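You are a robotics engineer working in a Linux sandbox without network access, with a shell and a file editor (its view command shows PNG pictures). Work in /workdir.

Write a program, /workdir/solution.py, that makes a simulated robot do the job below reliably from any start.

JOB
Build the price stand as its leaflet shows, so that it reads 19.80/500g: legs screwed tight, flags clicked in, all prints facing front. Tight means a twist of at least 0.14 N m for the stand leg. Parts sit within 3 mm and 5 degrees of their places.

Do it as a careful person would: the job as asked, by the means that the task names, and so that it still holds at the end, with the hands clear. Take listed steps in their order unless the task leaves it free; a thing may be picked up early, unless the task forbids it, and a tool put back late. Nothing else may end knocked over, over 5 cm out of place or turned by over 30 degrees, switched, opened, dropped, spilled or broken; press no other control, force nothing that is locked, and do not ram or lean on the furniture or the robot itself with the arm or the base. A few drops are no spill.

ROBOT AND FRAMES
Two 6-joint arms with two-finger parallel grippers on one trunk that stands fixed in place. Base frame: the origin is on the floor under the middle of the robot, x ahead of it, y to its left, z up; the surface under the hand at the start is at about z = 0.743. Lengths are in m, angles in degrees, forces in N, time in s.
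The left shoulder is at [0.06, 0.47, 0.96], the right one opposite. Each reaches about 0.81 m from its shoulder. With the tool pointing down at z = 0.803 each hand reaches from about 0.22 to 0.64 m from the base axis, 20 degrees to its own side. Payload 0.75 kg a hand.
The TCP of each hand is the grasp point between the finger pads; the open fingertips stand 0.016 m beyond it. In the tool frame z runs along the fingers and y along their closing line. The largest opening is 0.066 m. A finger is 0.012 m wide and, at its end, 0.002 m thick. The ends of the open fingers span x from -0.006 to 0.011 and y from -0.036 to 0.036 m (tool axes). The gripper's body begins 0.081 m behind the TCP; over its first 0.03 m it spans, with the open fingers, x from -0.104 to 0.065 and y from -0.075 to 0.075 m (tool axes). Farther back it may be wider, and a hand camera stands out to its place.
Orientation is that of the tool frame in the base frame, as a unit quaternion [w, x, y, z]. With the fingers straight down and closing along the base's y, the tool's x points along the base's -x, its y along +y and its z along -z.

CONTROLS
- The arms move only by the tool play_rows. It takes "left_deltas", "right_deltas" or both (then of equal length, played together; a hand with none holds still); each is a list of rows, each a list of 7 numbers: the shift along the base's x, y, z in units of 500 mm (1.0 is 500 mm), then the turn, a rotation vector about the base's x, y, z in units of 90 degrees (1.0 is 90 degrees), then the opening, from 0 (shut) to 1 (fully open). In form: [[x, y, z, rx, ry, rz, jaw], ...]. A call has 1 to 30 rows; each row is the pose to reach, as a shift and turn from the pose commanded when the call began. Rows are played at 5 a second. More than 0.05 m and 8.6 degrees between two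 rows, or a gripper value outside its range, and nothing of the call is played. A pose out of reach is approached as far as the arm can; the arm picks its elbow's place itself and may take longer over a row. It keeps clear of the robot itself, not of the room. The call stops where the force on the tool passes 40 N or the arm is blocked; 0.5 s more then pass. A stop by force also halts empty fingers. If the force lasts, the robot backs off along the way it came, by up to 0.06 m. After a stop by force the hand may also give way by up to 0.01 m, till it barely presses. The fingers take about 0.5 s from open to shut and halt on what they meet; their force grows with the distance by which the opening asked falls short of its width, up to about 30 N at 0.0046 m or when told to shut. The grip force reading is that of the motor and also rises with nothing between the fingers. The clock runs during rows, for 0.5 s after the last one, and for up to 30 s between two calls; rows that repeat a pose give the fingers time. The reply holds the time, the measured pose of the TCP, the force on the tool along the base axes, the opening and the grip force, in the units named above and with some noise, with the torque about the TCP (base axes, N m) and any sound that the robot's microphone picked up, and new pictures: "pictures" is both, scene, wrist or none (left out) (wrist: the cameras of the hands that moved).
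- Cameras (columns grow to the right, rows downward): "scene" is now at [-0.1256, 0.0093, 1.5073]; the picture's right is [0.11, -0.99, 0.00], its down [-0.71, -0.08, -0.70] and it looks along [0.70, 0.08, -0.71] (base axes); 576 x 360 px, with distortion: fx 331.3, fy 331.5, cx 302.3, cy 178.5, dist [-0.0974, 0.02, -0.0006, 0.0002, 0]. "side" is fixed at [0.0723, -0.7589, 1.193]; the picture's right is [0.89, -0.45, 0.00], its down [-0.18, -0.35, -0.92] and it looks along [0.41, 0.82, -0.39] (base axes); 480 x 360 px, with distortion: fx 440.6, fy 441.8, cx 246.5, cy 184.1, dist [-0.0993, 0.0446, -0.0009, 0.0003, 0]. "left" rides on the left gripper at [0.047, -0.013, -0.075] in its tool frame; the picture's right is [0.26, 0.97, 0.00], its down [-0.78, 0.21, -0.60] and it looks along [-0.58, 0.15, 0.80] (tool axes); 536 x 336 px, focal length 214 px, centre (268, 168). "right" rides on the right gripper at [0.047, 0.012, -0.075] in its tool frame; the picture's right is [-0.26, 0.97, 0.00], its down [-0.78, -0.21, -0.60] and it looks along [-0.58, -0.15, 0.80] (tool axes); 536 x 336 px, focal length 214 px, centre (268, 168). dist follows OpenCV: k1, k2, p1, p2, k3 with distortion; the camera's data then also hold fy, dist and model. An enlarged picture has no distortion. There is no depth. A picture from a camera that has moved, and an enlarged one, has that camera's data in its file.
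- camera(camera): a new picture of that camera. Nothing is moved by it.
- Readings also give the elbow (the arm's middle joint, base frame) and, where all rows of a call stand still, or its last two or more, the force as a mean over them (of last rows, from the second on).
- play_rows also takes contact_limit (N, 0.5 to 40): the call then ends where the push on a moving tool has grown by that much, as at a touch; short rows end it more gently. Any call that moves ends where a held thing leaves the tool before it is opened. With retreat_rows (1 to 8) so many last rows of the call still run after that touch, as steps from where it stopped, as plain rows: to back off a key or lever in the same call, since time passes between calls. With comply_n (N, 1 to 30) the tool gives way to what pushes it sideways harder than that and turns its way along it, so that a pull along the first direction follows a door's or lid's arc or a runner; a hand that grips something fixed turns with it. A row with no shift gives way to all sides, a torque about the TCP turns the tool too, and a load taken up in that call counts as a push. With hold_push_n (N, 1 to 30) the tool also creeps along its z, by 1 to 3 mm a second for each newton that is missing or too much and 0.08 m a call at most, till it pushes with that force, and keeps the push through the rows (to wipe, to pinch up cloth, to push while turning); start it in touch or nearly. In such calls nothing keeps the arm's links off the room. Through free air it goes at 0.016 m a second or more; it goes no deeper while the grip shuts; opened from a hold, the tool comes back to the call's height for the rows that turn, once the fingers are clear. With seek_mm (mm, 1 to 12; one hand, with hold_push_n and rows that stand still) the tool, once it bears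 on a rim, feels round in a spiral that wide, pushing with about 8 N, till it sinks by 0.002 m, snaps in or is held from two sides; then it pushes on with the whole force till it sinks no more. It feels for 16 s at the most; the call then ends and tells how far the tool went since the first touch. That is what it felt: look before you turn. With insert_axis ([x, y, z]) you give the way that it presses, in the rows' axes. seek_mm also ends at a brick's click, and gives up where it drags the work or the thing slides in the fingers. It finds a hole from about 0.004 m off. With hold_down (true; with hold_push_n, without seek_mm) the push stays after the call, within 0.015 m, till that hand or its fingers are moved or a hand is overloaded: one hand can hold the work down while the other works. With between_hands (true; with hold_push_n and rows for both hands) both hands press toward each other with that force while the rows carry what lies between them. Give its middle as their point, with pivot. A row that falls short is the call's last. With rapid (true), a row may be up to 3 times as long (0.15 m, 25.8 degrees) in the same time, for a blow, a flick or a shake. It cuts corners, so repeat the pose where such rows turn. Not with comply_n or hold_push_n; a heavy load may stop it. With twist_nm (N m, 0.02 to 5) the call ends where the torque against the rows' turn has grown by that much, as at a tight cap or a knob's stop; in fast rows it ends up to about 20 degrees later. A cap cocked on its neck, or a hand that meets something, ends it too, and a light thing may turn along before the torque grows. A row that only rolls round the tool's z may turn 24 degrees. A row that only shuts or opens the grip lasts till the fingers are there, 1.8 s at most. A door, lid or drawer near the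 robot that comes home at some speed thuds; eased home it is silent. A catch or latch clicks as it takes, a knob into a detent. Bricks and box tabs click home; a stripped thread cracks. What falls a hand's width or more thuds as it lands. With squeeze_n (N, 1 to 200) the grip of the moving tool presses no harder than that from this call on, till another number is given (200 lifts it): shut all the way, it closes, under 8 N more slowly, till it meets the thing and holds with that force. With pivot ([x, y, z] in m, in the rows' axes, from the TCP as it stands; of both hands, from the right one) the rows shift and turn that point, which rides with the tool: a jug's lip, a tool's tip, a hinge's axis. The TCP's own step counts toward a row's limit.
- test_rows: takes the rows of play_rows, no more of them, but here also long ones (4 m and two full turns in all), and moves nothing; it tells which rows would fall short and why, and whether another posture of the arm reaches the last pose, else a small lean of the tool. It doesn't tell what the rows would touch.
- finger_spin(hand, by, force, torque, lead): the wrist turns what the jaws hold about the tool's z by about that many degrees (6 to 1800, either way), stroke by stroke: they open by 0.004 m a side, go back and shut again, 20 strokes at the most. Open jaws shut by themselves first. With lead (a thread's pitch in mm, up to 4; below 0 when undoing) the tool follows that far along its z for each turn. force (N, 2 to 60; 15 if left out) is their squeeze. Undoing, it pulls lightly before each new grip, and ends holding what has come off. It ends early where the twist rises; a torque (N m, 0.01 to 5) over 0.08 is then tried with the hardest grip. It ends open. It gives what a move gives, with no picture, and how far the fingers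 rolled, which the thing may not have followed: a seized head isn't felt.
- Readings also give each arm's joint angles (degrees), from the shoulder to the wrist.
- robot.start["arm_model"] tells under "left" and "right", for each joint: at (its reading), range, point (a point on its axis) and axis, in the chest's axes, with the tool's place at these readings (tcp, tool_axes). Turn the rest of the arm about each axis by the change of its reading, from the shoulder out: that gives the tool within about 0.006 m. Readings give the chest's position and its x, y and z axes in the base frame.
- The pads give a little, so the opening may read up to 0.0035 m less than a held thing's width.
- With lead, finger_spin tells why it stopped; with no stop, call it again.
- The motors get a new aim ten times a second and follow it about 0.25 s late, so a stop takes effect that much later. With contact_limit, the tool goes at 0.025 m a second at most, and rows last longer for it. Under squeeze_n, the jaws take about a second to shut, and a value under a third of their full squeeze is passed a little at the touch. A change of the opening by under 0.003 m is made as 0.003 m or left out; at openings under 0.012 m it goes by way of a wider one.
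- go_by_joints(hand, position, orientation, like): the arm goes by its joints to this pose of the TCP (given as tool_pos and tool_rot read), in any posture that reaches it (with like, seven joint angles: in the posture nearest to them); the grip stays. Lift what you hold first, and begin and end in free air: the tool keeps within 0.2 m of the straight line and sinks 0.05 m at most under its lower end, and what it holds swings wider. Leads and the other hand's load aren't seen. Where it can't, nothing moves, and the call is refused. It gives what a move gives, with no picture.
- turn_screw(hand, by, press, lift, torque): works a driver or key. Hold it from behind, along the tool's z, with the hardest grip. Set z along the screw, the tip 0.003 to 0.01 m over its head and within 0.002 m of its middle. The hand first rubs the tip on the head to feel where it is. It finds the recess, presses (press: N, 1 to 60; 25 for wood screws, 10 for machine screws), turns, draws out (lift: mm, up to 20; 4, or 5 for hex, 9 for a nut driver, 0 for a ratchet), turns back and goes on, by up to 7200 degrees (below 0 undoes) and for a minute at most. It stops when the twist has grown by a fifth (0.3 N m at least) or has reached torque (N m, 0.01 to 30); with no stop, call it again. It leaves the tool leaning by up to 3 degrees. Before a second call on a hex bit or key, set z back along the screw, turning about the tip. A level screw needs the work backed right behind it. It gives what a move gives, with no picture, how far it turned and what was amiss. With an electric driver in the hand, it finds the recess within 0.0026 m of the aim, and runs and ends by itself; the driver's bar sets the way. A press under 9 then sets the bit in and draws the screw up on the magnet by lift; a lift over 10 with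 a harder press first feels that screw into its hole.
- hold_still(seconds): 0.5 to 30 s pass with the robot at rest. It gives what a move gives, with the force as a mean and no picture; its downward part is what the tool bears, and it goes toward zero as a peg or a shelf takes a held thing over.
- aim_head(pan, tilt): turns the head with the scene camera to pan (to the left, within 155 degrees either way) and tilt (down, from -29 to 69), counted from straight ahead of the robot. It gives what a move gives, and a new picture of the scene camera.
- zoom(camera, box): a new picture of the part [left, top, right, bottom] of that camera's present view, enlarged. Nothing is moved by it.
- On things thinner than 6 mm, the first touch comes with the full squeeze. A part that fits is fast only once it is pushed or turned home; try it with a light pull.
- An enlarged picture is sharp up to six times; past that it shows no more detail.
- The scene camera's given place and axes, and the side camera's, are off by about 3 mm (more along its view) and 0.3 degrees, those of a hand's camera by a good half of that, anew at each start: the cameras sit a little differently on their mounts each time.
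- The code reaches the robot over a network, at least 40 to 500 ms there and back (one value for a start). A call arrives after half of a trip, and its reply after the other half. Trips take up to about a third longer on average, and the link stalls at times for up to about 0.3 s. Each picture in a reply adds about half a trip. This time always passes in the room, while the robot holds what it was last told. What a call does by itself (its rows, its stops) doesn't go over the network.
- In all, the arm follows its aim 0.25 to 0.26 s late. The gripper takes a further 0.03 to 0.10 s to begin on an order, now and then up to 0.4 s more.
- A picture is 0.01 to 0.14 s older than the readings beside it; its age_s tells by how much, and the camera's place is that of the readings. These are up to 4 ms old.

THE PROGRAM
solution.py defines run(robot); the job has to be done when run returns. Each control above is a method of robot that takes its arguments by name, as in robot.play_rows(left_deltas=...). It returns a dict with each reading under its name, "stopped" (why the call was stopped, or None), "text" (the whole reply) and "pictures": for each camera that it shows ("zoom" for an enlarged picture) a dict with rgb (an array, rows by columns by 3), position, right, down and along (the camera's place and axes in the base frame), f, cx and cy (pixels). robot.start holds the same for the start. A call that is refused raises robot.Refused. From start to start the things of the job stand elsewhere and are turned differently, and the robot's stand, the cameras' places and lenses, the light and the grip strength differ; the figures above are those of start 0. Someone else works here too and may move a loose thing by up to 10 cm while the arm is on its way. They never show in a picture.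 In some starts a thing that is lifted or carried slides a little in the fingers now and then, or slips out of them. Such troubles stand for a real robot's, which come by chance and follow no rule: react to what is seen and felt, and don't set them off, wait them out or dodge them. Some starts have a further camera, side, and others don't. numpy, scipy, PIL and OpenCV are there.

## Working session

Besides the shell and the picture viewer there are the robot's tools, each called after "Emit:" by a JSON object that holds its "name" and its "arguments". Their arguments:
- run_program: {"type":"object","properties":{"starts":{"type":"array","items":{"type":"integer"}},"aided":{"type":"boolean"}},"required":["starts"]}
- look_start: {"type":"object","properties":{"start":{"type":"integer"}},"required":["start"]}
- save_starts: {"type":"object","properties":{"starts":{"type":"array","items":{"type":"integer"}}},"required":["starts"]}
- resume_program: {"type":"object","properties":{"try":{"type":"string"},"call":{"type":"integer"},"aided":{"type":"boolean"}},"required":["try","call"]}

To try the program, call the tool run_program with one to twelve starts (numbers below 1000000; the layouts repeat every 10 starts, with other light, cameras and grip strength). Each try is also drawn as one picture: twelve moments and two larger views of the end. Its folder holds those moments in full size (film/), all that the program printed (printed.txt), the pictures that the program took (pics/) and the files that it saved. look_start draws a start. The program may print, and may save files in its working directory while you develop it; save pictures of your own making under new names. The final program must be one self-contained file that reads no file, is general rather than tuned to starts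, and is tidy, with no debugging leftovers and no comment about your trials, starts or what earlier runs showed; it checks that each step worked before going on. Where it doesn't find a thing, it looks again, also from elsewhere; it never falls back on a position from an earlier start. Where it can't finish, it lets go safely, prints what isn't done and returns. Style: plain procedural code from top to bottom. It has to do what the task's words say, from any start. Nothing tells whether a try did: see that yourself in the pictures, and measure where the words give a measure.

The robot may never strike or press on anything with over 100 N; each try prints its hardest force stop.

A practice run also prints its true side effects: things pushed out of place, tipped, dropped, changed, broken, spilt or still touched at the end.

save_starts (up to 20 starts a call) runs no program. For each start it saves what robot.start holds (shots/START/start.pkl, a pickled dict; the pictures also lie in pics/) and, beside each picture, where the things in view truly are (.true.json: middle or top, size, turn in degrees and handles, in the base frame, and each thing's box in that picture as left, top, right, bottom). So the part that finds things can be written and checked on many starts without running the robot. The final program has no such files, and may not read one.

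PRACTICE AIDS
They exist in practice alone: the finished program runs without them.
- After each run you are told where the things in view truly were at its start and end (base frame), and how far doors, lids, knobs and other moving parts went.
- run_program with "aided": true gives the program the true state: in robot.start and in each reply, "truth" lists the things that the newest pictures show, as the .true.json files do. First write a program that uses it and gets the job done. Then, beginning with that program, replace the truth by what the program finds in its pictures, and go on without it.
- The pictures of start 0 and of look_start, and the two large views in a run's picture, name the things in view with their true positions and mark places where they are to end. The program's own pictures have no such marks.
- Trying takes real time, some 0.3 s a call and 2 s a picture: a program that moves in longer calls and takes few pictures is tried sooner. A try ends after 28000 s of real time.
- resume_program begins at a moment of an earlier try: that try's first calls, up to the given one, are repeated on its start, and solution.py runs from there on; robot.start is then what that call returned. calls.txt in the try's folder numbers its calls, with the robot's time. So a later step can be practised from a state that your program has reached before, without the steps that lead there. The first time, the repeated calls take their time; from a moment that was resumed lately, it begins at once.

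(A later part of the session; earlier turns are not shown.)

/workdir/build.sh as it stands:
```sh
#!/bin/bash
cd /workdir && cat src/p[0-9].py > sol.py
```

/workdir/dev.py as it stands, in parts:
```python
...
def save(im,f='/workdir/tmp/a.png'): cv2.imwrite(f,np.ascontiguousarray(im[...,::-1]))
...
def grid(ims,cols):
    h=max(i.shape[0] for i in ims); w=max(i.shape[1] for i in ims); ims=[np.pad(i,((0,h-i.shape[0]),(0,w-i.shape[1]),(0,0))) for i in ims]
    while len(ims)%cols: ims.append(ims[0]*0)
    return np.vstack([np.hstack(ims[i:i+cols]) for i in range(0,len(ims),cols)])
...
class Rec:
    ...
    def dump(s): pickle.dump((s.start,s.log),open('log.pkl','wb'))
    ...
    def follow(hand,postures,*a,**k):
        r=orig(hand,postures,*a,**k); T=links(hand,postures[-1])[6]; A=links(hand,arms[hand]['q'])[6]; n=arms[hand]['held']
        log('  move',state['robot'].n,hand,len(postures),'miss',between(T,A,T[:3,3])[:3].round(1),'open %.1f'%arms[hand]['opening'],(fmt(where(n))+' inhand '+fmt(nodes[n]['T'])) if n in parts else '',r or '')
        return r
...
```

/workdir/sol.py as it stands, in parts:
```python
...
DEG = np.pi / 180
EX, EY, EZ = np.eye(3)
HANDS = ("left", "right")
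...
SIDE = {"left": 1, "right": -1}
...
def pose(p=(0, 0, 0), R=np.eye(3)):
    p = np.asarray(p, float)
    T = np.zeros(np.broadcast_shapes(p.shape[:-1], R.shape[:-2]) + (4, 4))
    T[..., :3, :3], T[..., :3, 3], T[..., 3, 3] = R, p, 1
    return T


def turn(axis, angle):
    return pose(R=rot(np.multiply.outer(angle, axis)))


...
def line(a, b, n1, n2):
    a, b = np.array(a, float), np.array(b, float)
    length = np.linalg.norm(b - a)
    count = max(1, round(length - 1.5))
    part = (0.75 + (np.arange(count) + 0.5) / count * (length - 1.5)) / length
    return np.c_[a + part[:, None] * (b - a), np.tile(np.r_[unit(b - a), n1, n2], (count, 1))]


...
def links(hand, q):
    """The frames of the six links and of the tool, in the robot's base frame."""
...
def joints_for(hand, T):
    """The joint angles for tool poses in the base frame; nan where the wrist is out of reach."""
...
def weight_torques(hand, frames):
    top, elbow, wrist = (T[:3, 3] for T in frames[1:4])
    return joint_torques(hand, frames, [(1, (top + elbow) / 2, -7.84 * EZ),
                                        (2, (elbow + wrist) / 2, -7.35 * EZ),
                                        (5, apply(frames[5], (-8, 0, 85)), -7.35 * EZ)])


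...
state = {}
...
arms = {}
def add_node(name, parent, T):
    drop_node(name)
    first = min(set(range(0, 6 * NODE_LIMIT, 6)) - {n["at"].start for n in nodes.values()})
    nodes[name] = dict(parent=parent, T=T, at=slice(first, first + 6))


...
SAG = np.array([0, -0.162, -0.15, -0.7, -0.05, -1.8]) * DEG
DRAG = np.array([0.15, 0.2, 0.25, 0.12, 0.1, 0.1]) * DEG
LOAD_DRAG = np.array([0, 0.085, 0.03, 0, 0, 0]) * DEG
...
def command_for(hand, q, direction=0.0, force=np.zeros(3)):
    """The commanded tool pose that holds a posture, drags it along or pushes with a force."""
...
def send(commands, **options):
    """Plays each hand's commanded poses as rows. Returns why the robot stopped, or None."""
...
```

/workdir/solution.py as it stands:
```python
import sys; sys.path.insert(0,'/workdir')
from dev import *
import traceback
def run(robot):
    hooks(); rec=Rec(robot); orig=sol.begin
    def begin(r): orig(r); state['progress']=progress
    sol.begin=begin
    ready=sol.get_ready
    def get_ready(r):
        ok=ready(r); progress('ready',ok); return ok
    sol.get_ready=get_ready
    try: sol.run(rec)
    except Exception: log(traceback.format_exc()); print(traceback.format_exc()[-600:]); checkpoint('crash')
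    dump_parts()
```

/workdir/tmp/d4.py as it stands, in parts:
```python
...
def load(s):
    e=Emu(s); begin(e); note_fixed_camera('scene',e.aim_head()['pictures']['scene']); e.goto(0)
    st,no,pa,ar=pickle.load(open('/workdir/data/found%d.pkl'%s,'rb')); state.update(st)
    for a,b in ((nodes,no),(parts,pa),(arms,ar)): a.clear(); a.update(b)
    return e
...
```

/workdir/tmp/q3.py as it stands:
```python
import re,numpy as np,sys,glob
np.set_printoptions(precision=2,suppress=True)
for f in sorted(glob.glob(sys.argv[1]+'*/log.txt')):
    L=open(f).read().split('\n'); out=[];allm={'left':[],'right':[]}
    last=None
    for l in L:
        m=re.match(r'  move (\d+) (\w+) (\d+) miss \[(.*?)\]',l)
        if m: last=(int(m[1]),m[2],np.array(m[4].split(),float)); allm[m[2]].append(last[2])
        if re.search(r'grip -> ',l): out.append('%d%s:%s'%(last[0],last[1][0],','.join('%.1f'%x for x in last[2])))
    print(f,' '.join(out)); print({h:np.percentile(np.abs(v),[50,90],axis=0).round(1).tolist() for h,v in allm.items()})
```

```bash
cd /workdir && ls runs | tail -12; python3 tmp/q3.py runs/020; grep -v "look" runs/020_start107/log.txt | grep -v "   part" | cut -c1-210 | sed -n 1,150p
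```

```text
017_start32
017_start37
018_start32
019_start40
019_start42
019_start43
019_start45
019_start48
020_start100
020_start102
020_start107
020_start109
runs/020_start100/log.txt 66l:1.5,-0.2,-0.9 96l:1.3,-0.5,-0.6 196r:-0.6,0.6,-0.1 298r:-0.5,1.3,-0.8 332r:-1.2,1.4,0.0 370r:-0.0,1.5,2.9 383r:-1.5,-0.3,-3.8
{'left': [[0.6, 0.8, 1.2], [1.6, 2.0, 3.0]], 'right': [[0.8, 0.8, 1.2], [2.2, 1.9, 3.4]]}
runs/020_start102/log.txt 49l:-0.8,0.7,-0.7 79l:-1.2,0.6,-1.9 185r:1.4,0.7,1.1 377l:0.8,1.8,0.4 411r:0.2,0.3,-0.7 443l:-1.4,-0.9,-1.8 480r:0.6,-1.9,-0.8 509r:-0.1,-0.7,0.7 547r:-0.3,0.1,1.5 580l:-0.2,-0.6,1.0 604l:0.8,0.2,1.1 620l:0.6,0.2,1.6 651r:-1.1,-0.0,-0.8 688l:0.4,0.1,0.3 721l:0.3,1.2,-1.5 758l:0.5,1.3,2.3 794l:0.5,0.8,-0.4 827l:1.2,1.0,1.0 857l:1.0,0.5,-1.1 895l:0.4,-1.1,-0.2 926r:0.5,0.3,0.2 964l:0.2,-0.4,-1.0 976r:-0.6,0.3,0.2
{'left': [[0.6, 0.5, 1.4], [1.4, 1.4, 4.0]], 'right': [[0.6, 0.5, 1.0], [1.3, 1.3, 2.6]]}
runs/020_start107/log.txt 64l:-0.3,2.8,-1.3 210r:-1.1,-0.7,-0.5 345r:-1.3,0.6,2.4 375r:1.9,1.5,0.8 411l:1.6,0.7,1.4 444r:-2.1,-0.9,0.2 478r:0.5,-1.5,0.2 512l:1.2,1.1,2.0 543l:1.3,0.1,1.4 576r:-0.1,-0.3,0.4 584r:-0.4,0.4,0.6 615l:-0.8,-0.2,-0.7 645r:-0.6,0.0,0.7 676r:0.4,0.4,0.5 707l:0.5,0.6,-2.9 744r:-0.5,0.2,0.8 778l:-0.2,0.5,-0.2 790r:-1.1,-1.5,-0.4
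{'left': [[0.8, 0.6, 1.4], [2.0, 1.5, 3.9]], 'right': [[0.7, 0.6, 1.2], [1.9, 1.6, 4.1]]}
runs/020_start109/log.txt 48l:-0.4,-0.0,-1.4 157r:0.2,-1.2,-0.8 293l:-1.6,-0.3,1.1 307l:0.3,0.8,-1.0 345l:-1.2,1.4,-3.0 380l:0.9,-1.2,0.9 414r:0.2,0.9,0.1 445r:-1.0,-0.3,-0.5 465r:-2.5,-0.7,-0.9 485r:-0.3,-0.2,1.4 518l:0.9,-0.7,1.0 555l:0.3,-0.2,0.4 589r:0.7,0.2,-0.1 623l:-0.3,-0.4,-0.8 653l:-0.5,-0.9,0.2 690l:0.5,-0.2,0.4 727r:0.2,-0.2,0.7 765l:-1.4,1.3,-0.4 777r:1.0,-2.0,2.1
{'left': [[0.7, 0.6, 1.2], [1.5, 1.7, 3.9]], 'right': [[0.6, 0.6, 0.8], [2.0, 1.7, 3.6]]}
  move 7 left 9 miss [ 1.  -0.6 -1.8] open 66.0  
  move 8 right 6 miss [ 3.1 -0.5  0.8] open 66.0  
# 14 t=15 survey
## 18 t=15 adopt {kind=card rest=board mark=1.57}
## 19 t=15 adopt {kind=star rest=board mark=1.84}
## 20 t=15 adopt {kind=round rest=board mark=1.79}
## 21 t=15 adopt {kind=rail rest=lying mark=1.92}
## 22 t=15 adopt {kind=foot rest=lying mark=1.77}
## 23 t=15 adopt {kind=tile30 rest=lying mark=1.89}
## 24 t=15 adopt {kind=tile16 rest=board mark=1.87}
## 25 t=15 adopt {kind=tile30 rest=lying mark=1.74}
## 26 t=15 adopt {kind=tile44 rest=board mark=1.84}
## 27 t=15 adopt {kind=tile30 rest=lying mark=1.82}
## 28 t=15 adopt {kind=tile30 rest=board mark=1.88}
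## 29 t=15 adopt {kind=tile30 rest=lying mark=1.88}
## 30 t=15 adopt {kind=tile30 rest=lying mark=1.86}
## 31 t=15 adopt {kind=tile30 rest=leaning mark=1.55}
## 32 t=15 adopt {kind=tile30 rest=board mark=1.84}
## 33 t=15 adopt {kind=leg rest=lying mark=1.47}
  move 42 left 10 miss [-0.6 -1.4  0.7] open 0.0  
  move 52 left 10 miss [ 0.7 -0.4  3.7] open 0.0  
  move 53 right 9 miss [ 0.8 -0.1  2.5] open 0.0  
## 55 t=100 adopt {kind=leg rest=lying mark=1.59}
# 55 survey -> None cpu 50
PROGRESS ready True 99.7
CHECKPOINT ready 55
# 55 t=100 fit left leg
## 55 t=100 plan leg 0 [-25.6  79.9  19.2   0.3   0.2   0.2]
## 55 plan -> {hand=left tool=[-123.3  164.1   19.3   12.9  122.6   -7. ] width=18 cost=2.37 target=[-25.6  79.9  19.2   0.3   0.2   0.2] final=True} cpu 0
>> 55 left leg leg 0 take left True 2.37
## 55 t=100 grip leg 0 {hand=left tool=[-123.3  164.1   19.3   12.9  122.6   -7. ] width=18 cost=2.37 target=[-25.6  79.9  19.2   0.3   0.2   0.2] final=True}
  move 56 right 9 miss [ 1.1 -0.7  0.2] open 0.0  
  move 57 left 19 miss [0.6 0.2 0.3] open 26.9  
  move 61 left 6 miss [-0.8  1.   0.2] open 26.9  
  move 64 left 3 miss [-0.3  2.8 -1.3] open 26.9  
## 67 grip -> True cpu 2
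  move 68 left 6 miss [-0.3  1.5 -1.4] open 16.6 [ -81.5  159.    47.4 -127.9   13.3  114.9] inhand [ -20.2    0.    37.8 -169.     0.9  -61.5] 
## 70 t=129 plan leg 0 [-24.8  80.2  17.8  -0.1  -0.1  -0. ]
## 70 plan -> {hand=left tool=[-123.9  167.8   51.8   12.7  123.3   -6.3] width=18 cost=3.66 target=[-24.8  80.2  17.8  -0.1  -0.1  -0. ] final=True} cpu 0
>> 70 left leg leg 0 held left True 3.66
## 70 t=129 put leg 0 foot [ 0.  80.  17.5  0.   0.   0. ] 6.50
  move 71 left 26 miss [-3.4  1.1 -1. ] open 16.6 [-27.2  81.1  44.1   0.2  -0.1 -75.5] inhand [ -21.7   -1.    38.4 -167.9   -0.   -61.3] 
  move 75 left 3 miss [-0.4  0.3 -0.9] open 16.6 [-25.1  80.8  26.3  -0.1   0.  -75. ] inhand [ -21.9   -0.8   38.6 -168.    -0.2  -61.4] 
  move 78 left 1 miss [1.  0.3 0.3] open 16.6 [-23.4  80.4  27.5   0.   -0.3 -75. ] inhand [ -22.    -0.8   38.7 -168.    -0.3  -61.5] 
  move 81 left 5 miss [0.  0.2 0.1] open 16.6 [-24.6  80.5  17.3  -0.1   0.1 -74.9] inhand [ -22.    -0.8   38.6 -167.9    0.1  -61.5] 
  move 82 left 2 miss [0.4 0.1 3.5] open 16.6 [-24.2  80.1  17.2  -0.2  -0.3 -75. ] inhand [ -22.    -0.8   38.6 -167.9    0.1  -61.5] 
### 84 t=153 let_go leg 0 foot
  move 87 left 6 miss [ 0.8 -1.2  2.3] open 27.6  
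### 89 let_go -> None cpu 0
## 89 put -> True cpu 3
# 89 fit -> True cpu 5
# 89 t=160 screw leg 0 80.00
  move 90 left 16 miss [ 0.4 -0.6  1.9] open 30.5  
  move 94 left 8 miss [1.1 0.  1.1] open 30.5  
>> 97 leg 0 stroke 20 21 16.30 17.46 0
  move 99 left 21 miss [0.6 0.5 0.6] open 30.5  
  move 102 left 1 miss [2.6 0.8 2.8] open 30.5  
>> 105 leg 0 stroke 20 21 16.30 16.76 0
  move 108 left 21 miss [-0.2 -0.   0.9] open 30.5  
  move 111 left 1 miss [ 1.7 -0.1  5.2] open 30.5  
>> 114 leg 0 stroke 20 21 16.30 16.33 0
  move 117 left 21 miss [0.4 1.  2.3] open 30.2  
  move 120 left 1 miss [ 0.3  0.3 -1.1] open 30.2  
>> 123 leg 0 stroke 20 21 16.30 15.74 0
  move 126 left 21 miss [-0.3 -0.5  1.8] open 30.2  
  move 129 left 1 miss [-1.   0.8 -1.4] open 30.2  
>> 132 leg 0 stroke 20 21 16.30 15.27 0
  move 135 left 21 miss [ 0.9  0.4 -0.3] open 30.2  
  move 138 left 1 miss [ 2.  -1.7  7.1] open 30.2  
>> 141 leg 0 stroke 20 21 16.30 14.73 0
  move 143 left 21 miss [ 1.1  0.7 -0.5] open 30.2  
  move 146 left 1 miss [ 0.1  0.6 -0.2] open 30.2  
>> 149 leg 0 stroke 20 21 16.30 14.18 0
  move 152 left 21 miss [ 1.7  1.  -2. ] open 30.2  
  move 155 left 1 miss [ 1.2 -0.5  1.7] open 30.2  
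>> 158 leg 0 stroke 20 21 16.30 13.74 0
  move 161 left 21 miss [0.8 0.3 2.1] open 30.2  
  move 164 left 1 miss [ 0.5  0.7 -0.1] open 30.2  
>> 167 leg 0 stroke 20 21 16.30 13.26 0
  move 170 left 21 miss [ 0.8  1.  -0.8] open 30.2  
  move 173 left 1 miss [-0.9  0.7 -5.2] open 30.2  
   TEXT 175 stopped in row 15 (left hand): the torque grew by the amount asked; the commanded pose is now the measured one
>> 179 leg 0 stroke 14 21 16.60 12.63 0.31
  move 183 left 15 miss [ 0.7  1.5 -5.8] open 30.5  
  move 186 left 1 miss [0.9 0.5 3.9] open 30.5  
   TEXT 188 stopped in row 3 (left hand): the torque grew by the amount asked; the commanded pose is now the measured one
>> 195 leg 0 stroke 2 21 16.30 13.64 0.28
  move 199 left 6 miss [-2.1  0.4  2. ] open 30.5  
# 199 screw -> True cpu 7
PROGRESS left leg True 391.4
CHECKPOINT left leg 199
# 199 t=391 fit right leg
## 199 t=391 plan leg 1 [-25.3 -78.7  18.4  -0.5  -0.   -0.4]
## 199 plan -> {hand=right tool=[-100.5 -157.2   46.2  141.7  111.     0.4] width=18 cost=0.05 target=[-25.3 -78.7  18.4  -0.5  -0.   -0.4] final=True} cpu 0
>> 199 right leg leg 1 take right True 0.05
## 199 t=391 grip leg 1 {hand=right tool=[-100.5 -157.2   46.2  141.7  111.     0.4] width=18 cost=0.05 target=[-25.3 -78.7  18.4  -0.5  -0.   -0.4] final=True}
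  move 200 left 14 miss [-1.2 -0.5  2.9] open 30.5  
  move 202 right 15 miss [-2.4  0.2  0.6] open 26.9  
  move 207 right 5 miss [-1.  -0.4 -0.5] open 26.9  
  move 210 right 3 miss [-1.1 -0.7 -0.5] open 26.9  
## 213 grip -> True cpu 2
  move 214 right 6 miss [-1.3 -0.4  0.5] open 16.3 [-102.1 -155.9   36.     0.2   -0.2    1.4] inhand [  2.2  -0.   46.  142.8 109.6   0. ] 
## 216 t=418 plan leg 1 [-25.2 -79.   18.4  -0.5   0.1  -0.4]
## 216 plan -> {hand=right tool=[-103.1 -158.2   82.  -141.5 -111.2   -0.4] width=18 cost=3.05 target=[-25.2 -79.   18.4  -0.5   0.1  -0.4] final=True} cpu 0
>> 216 right leg leg 1 held right True 3.05
## 216 t=418 put leg 1 foot [  0.  -80.   17.5   0.    0.    0. ] 6.50
  move 218 right 38 miss [ 0.3  2.1 -0.4] open 16.3 [ -24.8  -76.6   44.7   -0.5   -0.5 -120.4] inhand [  3.2   0.7  45.3 142.3 109.1  -0.5] 
  move 222 right 3 miss [-0.5  1.6  2.8] open 16.3 [ -24.7  -78.2   30.     0.3   -0.3 -120. ] inhand [  3.2   0.6  45.4 142.4 109.2  -0.5] 
  move 225 right 1 miss [-0.5 -0.6  1. ] open 16.3 [ -25.1  -80.3   27.9   -0.3   -0.3 -120.1] inhand [  3.3   0.6  45.2 142.4 109.1  -0.4] 
  move 228 right 1 miss [-0.8  1.5  1. ] open 16.3 [ -25.1  -77.9   27.9    0.2    0.1 -120.3] inhand [  3.3   0.6  45.3 142.4 109.2  -0.5] 
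  move 231 right 5 miss [0.2 2.  8. ] open 16.3 [ -23.7  -77.3   24.8    0.6   -0.1 -120.2] inhand [  3.3   0.6  45.2 142.4 109.2  -0.4] 
  move 232 right 18 miss [0.3 1.8 5.7] open 16.3 [ -23.5  -77.4   24.5    0.7   -0.  -120.1] inhand [  3.3   0.6  45.2 142.4 109.2  -0.4] 
  move 233 right 1 miss [-1.9  0.6  0.1] open 16.3 [ -26.4  -79.    26.9   -0.4   -0.1 -120. ] inhand [  3.3   0.6  45.2 142.4 109.2  -0.4] 
  move 236 right 1 miss [-0.4  0.9  0.9] open 16.3 [ -24.6  -78.1   27.8    0.    -0.1 -120.3] inhand [  3.2   0.6  45.2 142.5 109.2  -0.5] 
  move 239 right 1 miss [-0.5  2.2  1. ] open 16.3 [ -24.5  -76.7   28.     0.2    0.1 -120. ] inhand [  3.2   0.6  45.2 142.5 109.1  -0.4] 
  move 242 right 5 miss [-0.9  2.4  7. ] open 16.3 [ -24.7  -76.3   24.1    0.5    0.1 -120.1] inhand [  3.1   0.6  45.2 142.6 109.   -0.4] 
  move 243 right 18 miss [-0.2  2.7  5.2] open 16.3 [ -23.9  -76.1   24.2    0.6    0.  -120. ] inhand [  3.1   0.6  45.2 142.6 109.   -0.4] 
  move 244 right 1 miss [-1.7  1.7 -0.8] open 16.3 [ -25.8  -77.4   26.2   -0.2   -0.1 -120.2] inhand [  3.1   0.6  45.2 142.6 109.   -0.4] 
  move 247 right 1 miss [-2.1  0.9 -0.5] open 16.3 [ -26.4  -78.1   26.5   -0.5   -0.  -120.1] inhand [  3.2   0.6  45.2 142.7 109.   -0.7] 
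  move 250 right 1 miss [-0.9 -0.3 -0.1] open 16.3 [ -25.   -79.6   26.9   -0.3   -0.4 -120.1] inhand [  3.1   0.6  45.1 142.6 109.   -0.5] 
  move 253 right 4 miss [-0.5 -0.4  0.3] open 16.3 [ -24.7  -79.6   17.4   -0.1   -0.2 -120.1] inhand [  3.2   0.6  44.9 142.7 108.8  -0.4] 
  move 254 right 2 miss [-0.3 -0.2  3.8] open 16.3 [ -24.6  -79.4   17.4   -0.3   -0.2 -120.2] inhand [  3.2   0.6  44.9 142.7 108.8  -0.4] 
### 256 t=484 let_go leg 1 foot
  move 259 right 6 miss [-0.3  0.7 -0.8] open 27.4  
### 261 let_go -> None cpu 1
## 261 put -> True cpu 5
# 261 fit -> True cpu 8
# 261 t=491 screw leg 1 -80.00
  move 262 right 2 miss [-2.7  0.9 -1. ] open 30.2  
  move 267 right 8 miss [-1.4  1.1  1.7] open 30.2  
>> 270 leg 1 stroke 32 33 16.60 17.57 0
  move 273 right 33 miss [-1.5  0.2  0.4] open 30.5  
  move 276 right 1 miss [-2.4  0.7  1.3] open 30.5  
>> 279 leg 1 stroke 32 33 16.10 16.58 0
  move 282 right 33 miss [-1.7 -0.1  0.7] open 30.0  
  move 285 right 1 miss [-0.8  0.2  2.6] open 30.0  
>> 288 leg 1 stroke 32 33 16.30 15.70 0
  move 291 right 33 miss [-1.1 -0.5  1.6] open 30.5  
  move 294 right 1 miss [0.4 1.2 2.3] open 30.5  
>> 297 leg 1 stroke 32 33 16.30 15.11 0
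  move 300 right 33 miss [-0.7  0.  -0.3] open 30.2  
  move 303 right 1 miss [-0.5  1.   1. ] open 30.2  
>> 306 leg 1 stroke 32 33 16.30 14.27 0
  move 309 right 33 miss [-1.   0.5 -0.4] open 30.2  
  move 312 right 1 miss [0.2 1.5 2.1] open 30.2  
>> 315 leg 1 stroke 32 33 16.30 13.43 0
  move 318 right 33 miss [-1.4 -0.4 -0.2] open 30.2  
  move 321 right 1 miss [-2.3 -0.1  0.7] open 30.2  
   TEXT 323 stopped in row 4 (right hand): the torque grew by the amount asked; the commanded pose is now the measured one
>> 333 leg 1 stroke 4 33 16.30 12.56 0.35
```

```bash
cd /workdir && cat > tmp/q4.py <<'E'
from dev import *
for f in sorted(glob.glob('/workdir/runs/020*/ck_*.pkl')):
    if not any(k in f for k in('ready','leftleg','rail','nine','card')): continue
    st,no,pa,ar,n=pickle.load(open(f,'rb'))
    print(f.split('/')[-2][-3:],f.split('_')[-1][:-4].ljust(8),*['%s b%s d%s'%(h[0],ar[h]['bias']/DEG,ar[h]['drag']/DEG) for h in HANDS])
E
./py tmp/q4.py; cat fric.py | head -60; head -c 1500 runs/020_start107/calls.txt
```

```text
100 leftleg  l b[-0.1   0.04 -0.06 -0.04  0.02 -0.05] d[-0.07  0.14  0.1   0.02  0.14  0.1 ] r b[ 0.2   0.05 -0.11 -0.06  0.14  0.28] d[-0.13  0.15  0.12  0.03  0.07 -0.11]
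100 rail     l b[-0.1   0.03  0.07 -0.04 -0.08 -0.05] d[-0.08  0.14  0.17  0.02  0.08  0.1 ] r b[ 0.07 -0.21  0.12 -0.09 -0.18  0.15] d[-0.09 -0.02  0.04  0.02  0.28  0.01]
100 ready    l b[-0.16  0.4  -0.31 -0.02  0.02  0.06] d[ 0.03  0.05  0.05  0.03  0.   -0.02] r b[ 0.2   0.05 -0.11 -0.06  0.14  0.28] d[-0.13  0.15  0.12  0.03  0.07 -0.11]
102 card     l b[-0.02 -0.11  0.28  0.03 -0.16  0.19] d[-0.1   0.11 -0.38  0.01 -0.35  0.25] r b[ 0.05 -0.05  0.24 -0.02 -0.27  0.16] d[-0.09 -0.03  0.19  0.11  0.15  0.07]
102 leftleg  l b[-0.06 -0.01 -0.06  0.    0.05  0.09] d[-0.03  0.1   0.11  0.05  0.01  0.2 ] r b[ 0.02 -0.01 -0.02 -0.03  0.    0.14] d[-0.06  0.02  0.02  0.03  0.   -0.06]
102 nine     l b[ 0.1  -0.04  0.11 -0.05 -0.12  0.22] d[-0.12  0.02  0.16  0.02  0.12  0.25] r b[-0.    0.13 -0.2  -0.06  0.12  0.11] d[-0.03  0.04 -0.02  0.08  0.11  0.05]
102 rail     l b[-0.1  -0.13 -0.08 -0.05  0.    0.13] d[-0.01  0.07  0.15  0.02  0.05  0.21] r b[-0.04  0.08  0.05 -0.04  0.03 -0.14] d[-0.03  0.17  0.12  0.06 -0.12  0.08]
102 ready    l b[-0.11 -0.1   0.25 -0.01 -0.12 -0.02] d[0.03 0.1  0.07 0.01 0.03 0.01] r b[ 0.01 -0.   -0.02  0.02  0.    0.13] d[-0.05  0.02  0.02  0.01  0.   -0.05]
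107 card     l b[ 0.01 -0.13  0.24 -0.07 -0.09 -0.04] d[ 0.03  0.06  0.2  -0.06 -0.06  0.14] r b[ 0.02 -0.16  0.31  0.07 -0.02  0.11] d[-0.08 -0.04 -0.11  0.1   0.13 -0.04]
107 leftleg  l b[-0.09  0.13 -0.68 -0.    0.35  0.04] d[ 0.03 -0.02  0.33  0.05  0.18  0.06] r b[ 0.21 -0.28  0.39 -0.05  0.03  0.24] d[-0.1   0.06  0.01  0.05  0.02 -0.13]
107 nine     l b[-0.1   0.09 -0.35 -0.1   0.04  0.04] d[ 0.02 -0.01  0.16  0.05 -0.15 -0.03] r b[ 0.08 -0.13  0.11  0.02  0.02  0.11] d[-0.09  0.19 -0.09  0.08  0.09 -0.13]
107 rail     l b[-0.12  0.12 -0.51 -0.04  0.17  0.01] d[ 0.04 -0.01  0.42  0.03  0.09  0.07] r b[ 0.03 -0.26  0.13  0.02 -0.1   0.  ] d[-0.1   0.11  0.08  0.06  0.3  -0.07]
107 ready    l b[-0.08 -0.15  0.21 -0.05 -0.02 -0.03] d[ 0.    0.03 -0.01 -0.01 -0.01 -0.04] r b[ 0.06 -0.22  0.33  0.03  0.03  0.09] d[-0.03  0.03 -0.01  0.01  0.02 -0.06]
109 card     l b[ 0.03 -0.07 -0.26 -0.04  0.12  0.11] d[-0.09  0.11  0.38 -0.02  0.18  0.05] r b[ 0.01 -0.13  0.07 -0.06 -0.03  0.08] d[-0.11  0.08  0.12 -0.07  0.15 -0.03]
109 leftleg  l b[-0.07  0.01  0.01 -0.06  0.12  0.16] d[0.08 0.07 0.05 0.11 0.05 0.02] r b[ 0.05  0.08 -0.01 -0.02 -0.03  0.04] d[-0.04  0.05  0.04  0.    0.01 -0.04]
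109 nine     l b[ 0.06  0.06 -0.09  0.02  0.04  0.07] d[ 0.01 -0.    0.17  0.04 -0.01 -0.01] r b[-0.02 -0.1   0.06 -0.13  0.07  0.17] d[-0.02 -0.   -0.09 -0.1   0.1  -0.16]
109 rail     l b[-0.03 -0.11 -0.03  0.06 -0.03 -0.11] d[ 0.04  0.13 -0.23  0.03 -0.07 -0.01] r b[ 0.02  0.07 -0.05  0.   -0.06  0.09] d[-0.02 -0.04  0.01 -0.06  0.09 -0.04]
109 ready    l b[-0.21  0.08  0.18  0.05 -0.12 -0.2 ] d[ 0.04  0.06  0.07 -0.02  0.04  0.  ] r b[ 0.06  0.25 -0.1  -0.01 -0.03  0.09] d[-0.05 -0.03 -0.01 -0.    0.01 -0.07]
from kin import *
import pickle
np.set_printoptions(precision=3,suppress=True,linewidth=200)
def loads(h,q):
    t,R,J,e,w=fk(h,q,True); sh=SH[h]; ax=J[3:].T; f=np.array([0,0,-1.])
    pts=[sh,sh,e,w,w,w]; masses=[((sh+e)/2,0.8,1),((e+w)/2,0.75,2),(w+R[:,2]*0.085-R[:,0]*0.008,0.75,5)]
    return np.array([sum(m*9.8*ax[j]@np.cross(p-pts[j],f) for p,m,k in masses if k>=j) for j in range(6)])
for run in ('007_start0','007_start7'):
  L=pickle.load(open(f'runs/{run}/log.pkl','rb'))
  for h in ('right','left'):
   for tg in 'fg':
    E=[];T=[];S=[];W=[];Js=[]
    for i,(t,d) in enumerate(L):
        if t==tg+'_'+h:
            q=qread(d,h); qc=ik(h,*d['cmd'][h]); qp=ik(h,*L[i-(1 if tg=='f' else 2)][1]['cmd'][h])
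            E.append((qc-q)/D);T.append(loads(h,q));S.append(np.sign(qc-qp)); W.append(d[h+'_wrist_force']+d[h+'_moment']); Js.append(fk(h,q,True)[2])
    E,T,S=map(np.array,(E,T,S)); o=[]
    for j in range(6):
        A=np.c_[T[:,j],S[:,j],S[:,j]*np.abs(T[:,j])]; c=np.linalg.lstsq(A,E[:,j],rcond=1e-6)[0]; o.append('%s %.2f'%(c,np.std(E[:,j]-A@c)))
    print(run[4:],h[0],tg,' | '.join(o))
print(np.c_[T[:,1:5],E][:8])
1 0.9 s go_by_joints
2 2.5 s play_rows
3 2.9 s zoom
4 4.4 s go_by_joints
5 6.0 s play_rows
6 6.4 s zoom
7 10.1 s play_rows
8 13.0 s play_rows
9 14.7 s aim_head
10 15.3 s zoom
11 16.7 s zoom
12 17.4 s zoom
13 18.1 s zoom
14 18.8 s zoom
15 19.4 s zoom
16 20.1 s zoom
17 20.8 s zoom
18 22.2 s zoom
19 24.0 s zoom
20 25.2 s zoom
21 26.4 s zoom
22 28.2 s zoom
23 40.1 s zoom
24 41.9 s zoom
25 43.6 s zoom
26 44.8 s zoom
27 46.5 s zoom
28 47.7 s zoom
29 48.8 s zoom
30 50.0 s zoom
31 51.3 s zoom
32 52.5 s zoom
33 65.2 s zoom
34 66.4 s zoom
35 67.6 s zoom
36 68.7 s zoom
37 69.8 s zoom
38 71.0 s zoom
39 72.2 s zoom
40 73.4 s zoom
41 74.5 s zoom
42 78.7 s play_rows
43 79.1 s zoom
44 84.2 s zoom
45 85.3 s zoom
46 86.5 s zoom
47 87.6 s zoom
48 88.8 s zoom
49 89.9 s zoom
50 90.9 s zoom
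51 92.2 s zoom
52 96.3 s play_rows
53 99.7 s play_rows
54 100.2 s zoom
55 104.2 s zoom
56 108.3 s play_rows
57 113.7 s play_rows
58 114.1 s zoom
59 114.9 s zoom
60 115.9 s zoom
61 119.2 s play_rows
62 119.6 s zoom
63 120.6 s zoom
64 123.1 s play_rows
65 123.6 s zoom
66 124.7 s zoom
67 126.5 s play_rows
68 129.3 s play_rows
69 129.7 s zoom
70 130.7 s zoom
71 138.5 s play_rows
72 139.0 s zoom
73 139.7 s zoom
74 140.7 s zoom
75 143.4 s play_rows
76 143.8 s zoom
77 144.8 s zoom
78 146.8 s play_rows
79 147.3 s zoom
80 148.2 s zoom
81 151.2 s play_rows
82 153.1 s play_rows
83 153.7 s zoom
84 154.6 s zoom
85 156.0 s play_rows
86 157.6 s play_rows
87 160.5 s play_rows
88 161.0 s zoom
89 161.9 s zoom
90 167.4 s play_row
```

```bash
cd /workdir
cat > tmp/e1.py <<'E'
import sys; sys.path.insert(0,'/workdir')
from dev import *
def run(robot):
    begin(robot); add_node('base','board',pose((-450,0,-750)))
    r=np.random.default_rng(1); L=[]
    def cq(h): return joints_for(h,arms[h]['command'])
    for x,y,tilt in ((330,200,0),(420,170,-25),(520,200,-45),(400,260,-10)):
        goal={h:joints_for(h,pose((x,y*SIDE[h],900))@turn(EZ,-SIDE[h]*30*DEG)@turn(EY,(180+tilt)*DEG)) for h in HANDS}
        for h in HANDS:
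            follow(h,np.linspace(arms[h]['q'],goal[h],16)[1:],False)
        for k in range(44):
            mode=k%4; cmds={}; rec={}
            for h in HANDS:
                q=arms[h]['q'].copy(); tq=weight_torques(h,links(h,q)); drag=DRAG+LOAD_DRAG*np.abs(tq)
                back=np.clip((goal[h]-q)/(3*DEG),-1,1)
                if mode==0:
                    step=np.sign(r.uniform(-1,1,6)+back)*r.uniform(1,2,6)*DEG
                    c=[command_for(h,q+step*(i+1)/3,np.sign(step)) for i in range(3)]; c+=c[-1:]*2; rec[h]=(q,step,cq(h))
                elif mode==3:
                    step=np.sign(r.uniform(-1,1,6)+back)*r.uniform(0.1,0.8,6)*DEG
                    c=[command_for(h,q+step,np.sign(step))]*3+[command_for(h,q+step)]; rec[h]=(q,step,cq(h))
                else:
                    u=r.uniform(-1,1,6); u=np.sign(u)*(drag+(np.abs(u)-0.3)*0.7*DEG)
                    c=[links(h,q+SAG*tq+u)[6]]*3; rec[h]=(q,u,cq(h))
                cmds[h]=c
            t0=state['reply']['clock']; st=send(cmds)
            for h in HANDS: L.append((h,mode,*rec[h],cq(h),arms[h]['q'].copy(),t0,state['reply']['clock'],st))
        pickle.dump(L,open('e1.pkl','wb'))
E
./build.sh; cp tmp/e1.py solution.py
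```

```text
(no output)
```

Emit:
{"name": "run_program", "arguments": {"starts": [0,7]}}

```text
start 0: the program ran to its end; ended at 318 s after 186 calls; force stops 0; side effects: none; picture: runs/021_start0/film.png
truly, at the start (base frame, m): tile rail middle [0.535, -0.01, 0.768], turned -90.0 degrees; yuan tile middle [0.656, -0.183, 0.748], turned -71.0 degrees; number one tile middle [0.309, -0.016, 0.779], turned 177.0 degrees; number nine tile middle [0.382, -0.298, 0.771], turned -136.0 degrees; point tile middle [0.571, -0.235, 0.78], turned -90.0 degrees; number eight tile middle [0.599, 0.136, 0.779], turned -174.0 degrees; number zero tile middle [0.625, -0.064, 0.771], turned -108.0 degrees; weight tile middle [0.455, 0.215, 0.78], turned -90.0 degrees; red name card middle [0.595, -0.01, 0.814], turned -90.0 degrees; stand leg middle [0.354, 0.127, 0.762], turned -173.0 degrees; stand leg middle [0.355, -0.165, 0.782], turned -90.0 degrees; orange star flag middle [0.33, 0.05, 0.832], turned -90.0 degrees; green round flag middle [0.33, -0.07, 0.831], turned -90.0 degrees; number five tile middle [0.339, -0.235, 0.78], turned -90.0 degrees; number three tile middle [0.397, 0.215, 0.78], turned -90.0 degrees; stand foot middle [0.43, -0.01, 0.763], turned -90.0 degrees
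truly, at the end (base frame, m): tile rail middle [0.535, -0.01, 0.768], turned -90.0 degrees; yuan tile middle [0.656, -0.183, 0.748], turned -71.0 degrees; number one tile middle [0.309, -0.016, 0.779], turned 177.0 degrees; number nine tile middle [0.382, -0.298, 0.771], turned -136.0 degrees; point tile middle [0.571, -0.235, 0.78], turned -90.0 degrees; number eight tile middle [0.599, 0.136, 0.779], turned -174.0 degrees; number zero tile middle [0.625, -0.064, 0.771], turned -108.0 degrees; weight tile middle [0.455, 0.215, 0.78], turned -90.0 degrees; red name card middle [0.595, -0.01, 0.814], turned -90.0 degrees; stand leg middle [0.354, 0.127, 0.762], turned -173.0 degrees; stand leg middle [0.355, -0.165, 0.782], turned -90.0 degrees; orange star flag middle [0.33, 0.05, 0.832], turned -90.0 degrees; green round flag middle [0.33, -0.07, 0.831], turned -90.0 degrees; number five tile middle [0.339, -0.235, 0.78], turned -90.0 degrees; number three tile middle [0.397, 0.215, 0.78], turned -90.0 degrees; clear divider middle [0.39, -0.36, 0.79], turned 0.0 degrees

start 7: the program ran to its end; ended at 282 s after 186 calls; force stops 0; side effects: none; picture: runs/021_start7/film.png
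truly, at the start (base frame, m): tile rail middle [0.561, -0.051, 0.769], turned -91.0 degrees; yuan tile middle [0.475, -0.328, 0.771], turned 34.0 degrees; number one tile middle [0.612, 0.135, 0.78], turned 32.0 degrees; number nine tile middle [0.348, -0.069, 0.779], turned 88.0 degrees; point tile middle [0.621, -0.265, 0.781], turned -90.0 degrees; number eight tile middle [0.5, 0.132, 0.779], turned -10.0 degrees; number zero tile middle [0.588, -0.337, 0.771], turned 17.0 degrees; weight tile middle [0.505, 0.185, 0.78], turned -90.0 degrees; red name card middle [0.645, -0.04, 0.815], turned -90.0 degrees; stand leg middle [0.393, 0.122, 0.762], turned 94.0 degrees; stand leg middle [0.405, -0.195, 0.783], turned -90.0 degrees; orange star flag middle [0.38, 0.02, 0.833], turned -90.0 degrees; green round flag middle [0.38, -0.1, 0.831], turned -90.0 degrees; number three tile middle [0.447, 0.185, 0.78], turned -90.0 degrees; number five tile middle [0.389, -0.265, 0.78], turned -90.0 degrees; clear divider middle [0.44, -0.41, 0.79], turned 0.0 degrees
truly, at the end (base frame, m): tile rail middle [0.561, -0.051, 0.769], turned -91.0 degrees; yuan tile middle [0.475, -0.328, 0.771], turned 34.0 degrees; number one tile middle [0.612, 0.135, 0.78], turned 32.0 degrees; number nine tile middle [0.348, -0.069, 0.779], turned 88.0 degrees; point tile middle [0.621, -0.265, 0.781], turned -90.0 degrees; number eight tile middle [0.5, 0.132, 0.779], turned -10.0 degrees; number zero tile middle [0.588, -0.337, 0.771], turned 17.0 degrees; weight tile middle [0.505, 0.185, 0.78], turned -90.0 degrees; red name card middle [0.645, -0.04, 0.815], turned -90.0 degrees; stand leg middle [0.393, 0.122, 0.762], turned 94.0 degrees; stand leg middle [0.405, -0.195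, 0.783], turned -90.0 degrees; orange star flag middle [0.38, 0.02, 0.833], turned -90.0 degrees; green round flag middle [0.38, -0.1, 0.831], turned -90.0 degrees; number five tile middle [0.389, -0.265, 0.78], turned -90.0 degrees; number three tile middle [0.447, 0.185, 0.78], turned -90.0 degrees; clear divider middle [0.44, -0.41, 0.79], turned 0.0 degrees
```

```bash
cd /workdir && python3 -c "import matplotlib; print(matplotlib.__version__)"; cat > tmp/e1a.py <<'E'
from dev import *
ims=[]
for s in (0,7):
  L=pickle.load(open('/workdir/runs/021_start%d/e1.pkl'%s,'rb'))
  for h in HANDS:
    for j in range(6):
        im=np.full((240,300,3),255,np.uint8)
        def P(x,y): return (int(150+x*75),int(120-y*75))
        for v in (-1,0,1): cv2.line(im,P(v,-2),P(v,2),(200,200,200)); cv2.line(im,P(-2,v),P(2,v),(200,200,200))
        for hh,mode,q0,u,c0,c1,q1,t0,t1,st in L:
            if hh!=h: continue
            tq=weight_torques(h,links(h,q1))
            if mode in(1,2): cv2.circle(im,P(u[j]/DEG,(q1-q0)[j]/DEG),2,(255,0,0),-1)
            if mode==0: cv2.circle(im,P(u[j]/DEG,(q1-q0-u)[j]/DEG),2,(0,0,255),-1)
            if mode==3: cv2.circle(im,P(u[j]/DEG,(q1-q0-u)[j]/DEG),2,(0,160,0),-1)
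        cv2.putText(im,'%d %s j%d'%(s,h,j),(5,15),0,0.5,(0,0,0)); ims.append(im)
save(grid(ims,6))
E
./py tmp/e1a.py
```

```text
Traceback (most recent call last):
  File "<string>", line 1, in <module>
    import matplotlib; print(matplotlib.__version__)
    ^^^^^^^^^^^^^^^^^
ModuleNotFoundError: No module named 'matplotlib'
```

View /workdir/tmp/a.png

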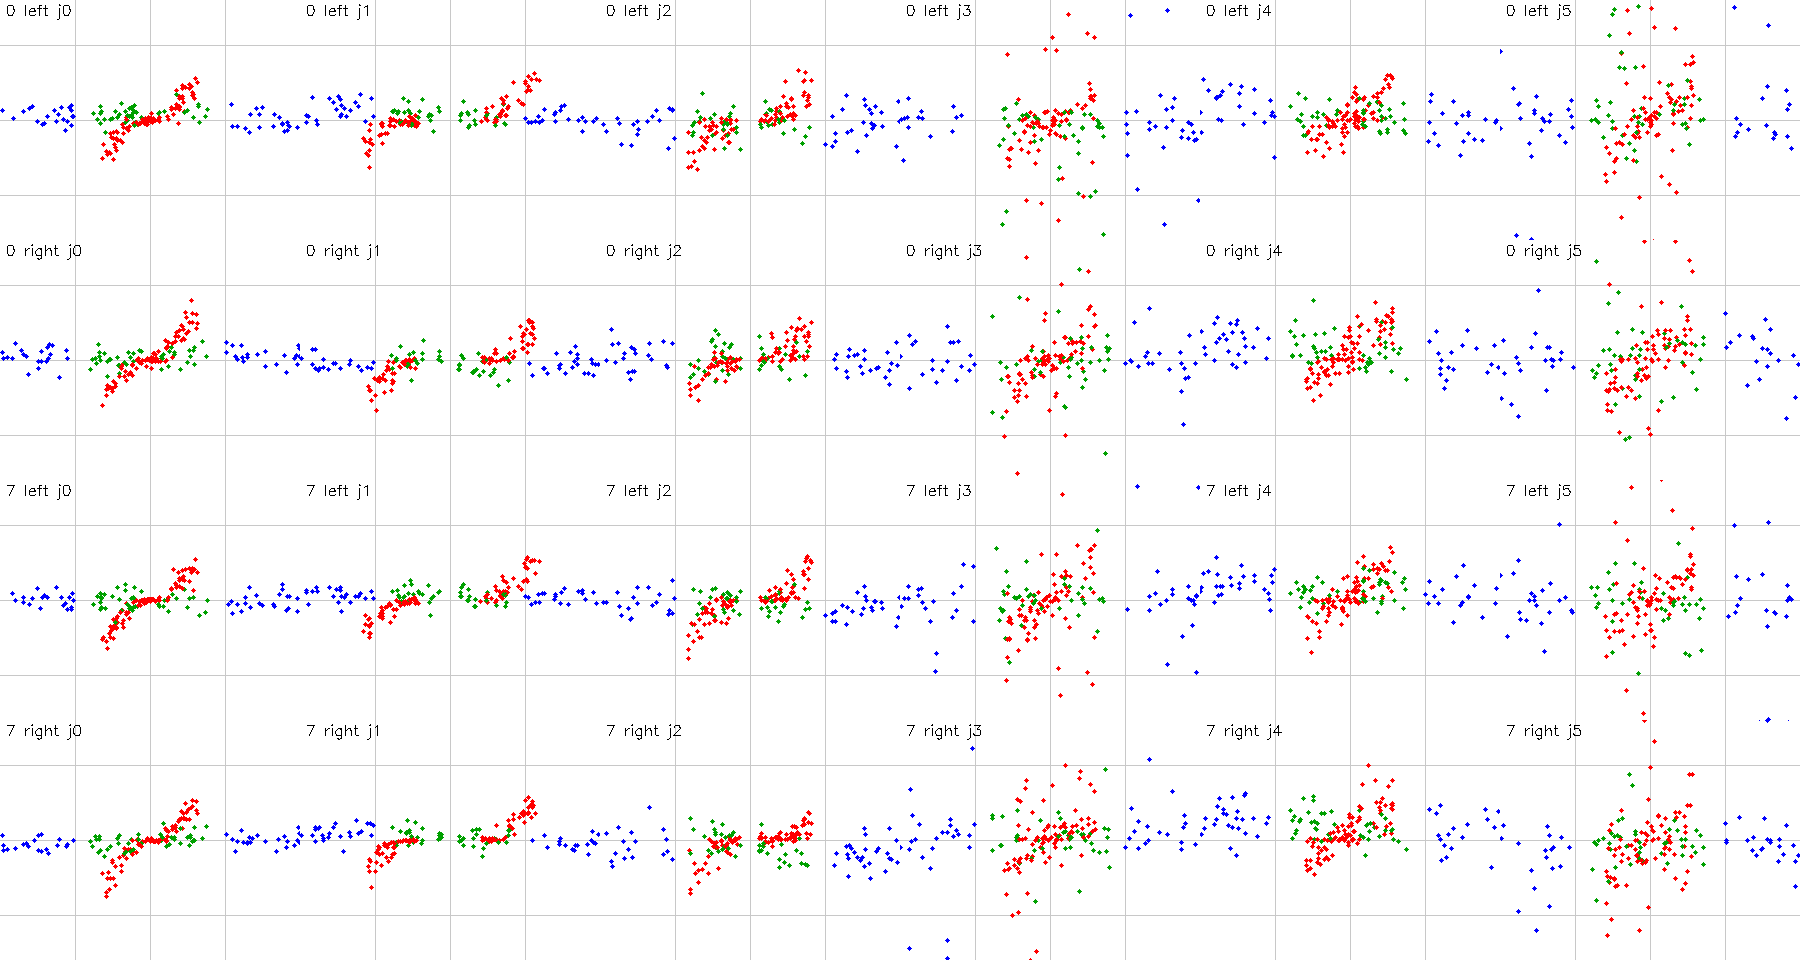

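```bash
cd /workdir && cat > tmp/e1b.py <<'E'
from dev import *
ims=[]
for s in (0,7):
  L=pickle.load(open('/workdir/runs/021_start%d/e1.pkl'%s,'rb'))
  for h in HANDS:
    R=[l for l in L if l[0]==h]
    print(s,h,[ (R[i][6]/DEG).round(0).tolist() for i in range(0,176,44)])
    for j in range(6):
        im=np.full((240,300,3),255,np.uint8)
        def P(x,y): return (int(20+x*1.5),int(120-y*100))
        for v in (-1,-.5,0,.5,1): cv2.line(im,P(0,v),P(176,v),(200,200,200))
        for i,(hh,mode,q0,u,c0,c1,q1,t0,t1,st) in enumerate(R):
            tq=weight_torques(h,links(h,q1)); r=(c1-q1-SAG*tq)[j]/DEG; d=(q1-q0)[j]/DEG
            if mode!=3: cv2.circle(im,P(i,r),2 if abs(d)>.15 else 1,(255,0,0) if d>.15 else (0,0,255) if d<-.15 else (150,150,150),-1)
        cv2.putText(im,'%d %s j%d'%(s,h,j),(5,15),0,0.5,(0,0,0)); ims.append(im)
save(grid(ims,6))
E
./py tmp/e1b.py
```

```text
0 left [[47.0, 13.0, 105.0, 1.0, 60.0, 14.0], [44.0, 12.0, 108.0, -7.0, 34.0, 20.0], [32.0, 20.0, 110.0, -4.0, 5.0, 8.0], [34.0, 8.0, 112.0, -2.0, 48.0, 1.0]]
0 right [[43.0, 13.0, 105.0, -1.0, 60.0, 12.0], [40.0, 12.0, 109.0, -8.0, 34.0, 17.0], [29.0, 17.0, 110.0, -5.0, 7.0, 1.0], [30.0, 11.0, 109.0, -2.0, 48.0, 3.0]]
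7 left [[43.0, 13.0, 105.0, 1.0, 60.0, 13.0], [44.0, 12.0, 108.0, -8.0, 33.0, 21.0], [32.0, 20.0, 110.0, -0.0, 6.0, 4.0], [34.0, 8.0, 112.0, -2.0, 49.0, 1.0]]
7 right [[44.0, 13.0, 105.0, -1.0, 60.0, 13.0], [44.0, 12.0, 109.0, -8.0, 34.0, 17.0], [29.0, 17.0, 109.0, -5.0, 7.0, 6.0], [30.0, 11.0, 109.0, -2.0, 48.0, 3.0]]
```

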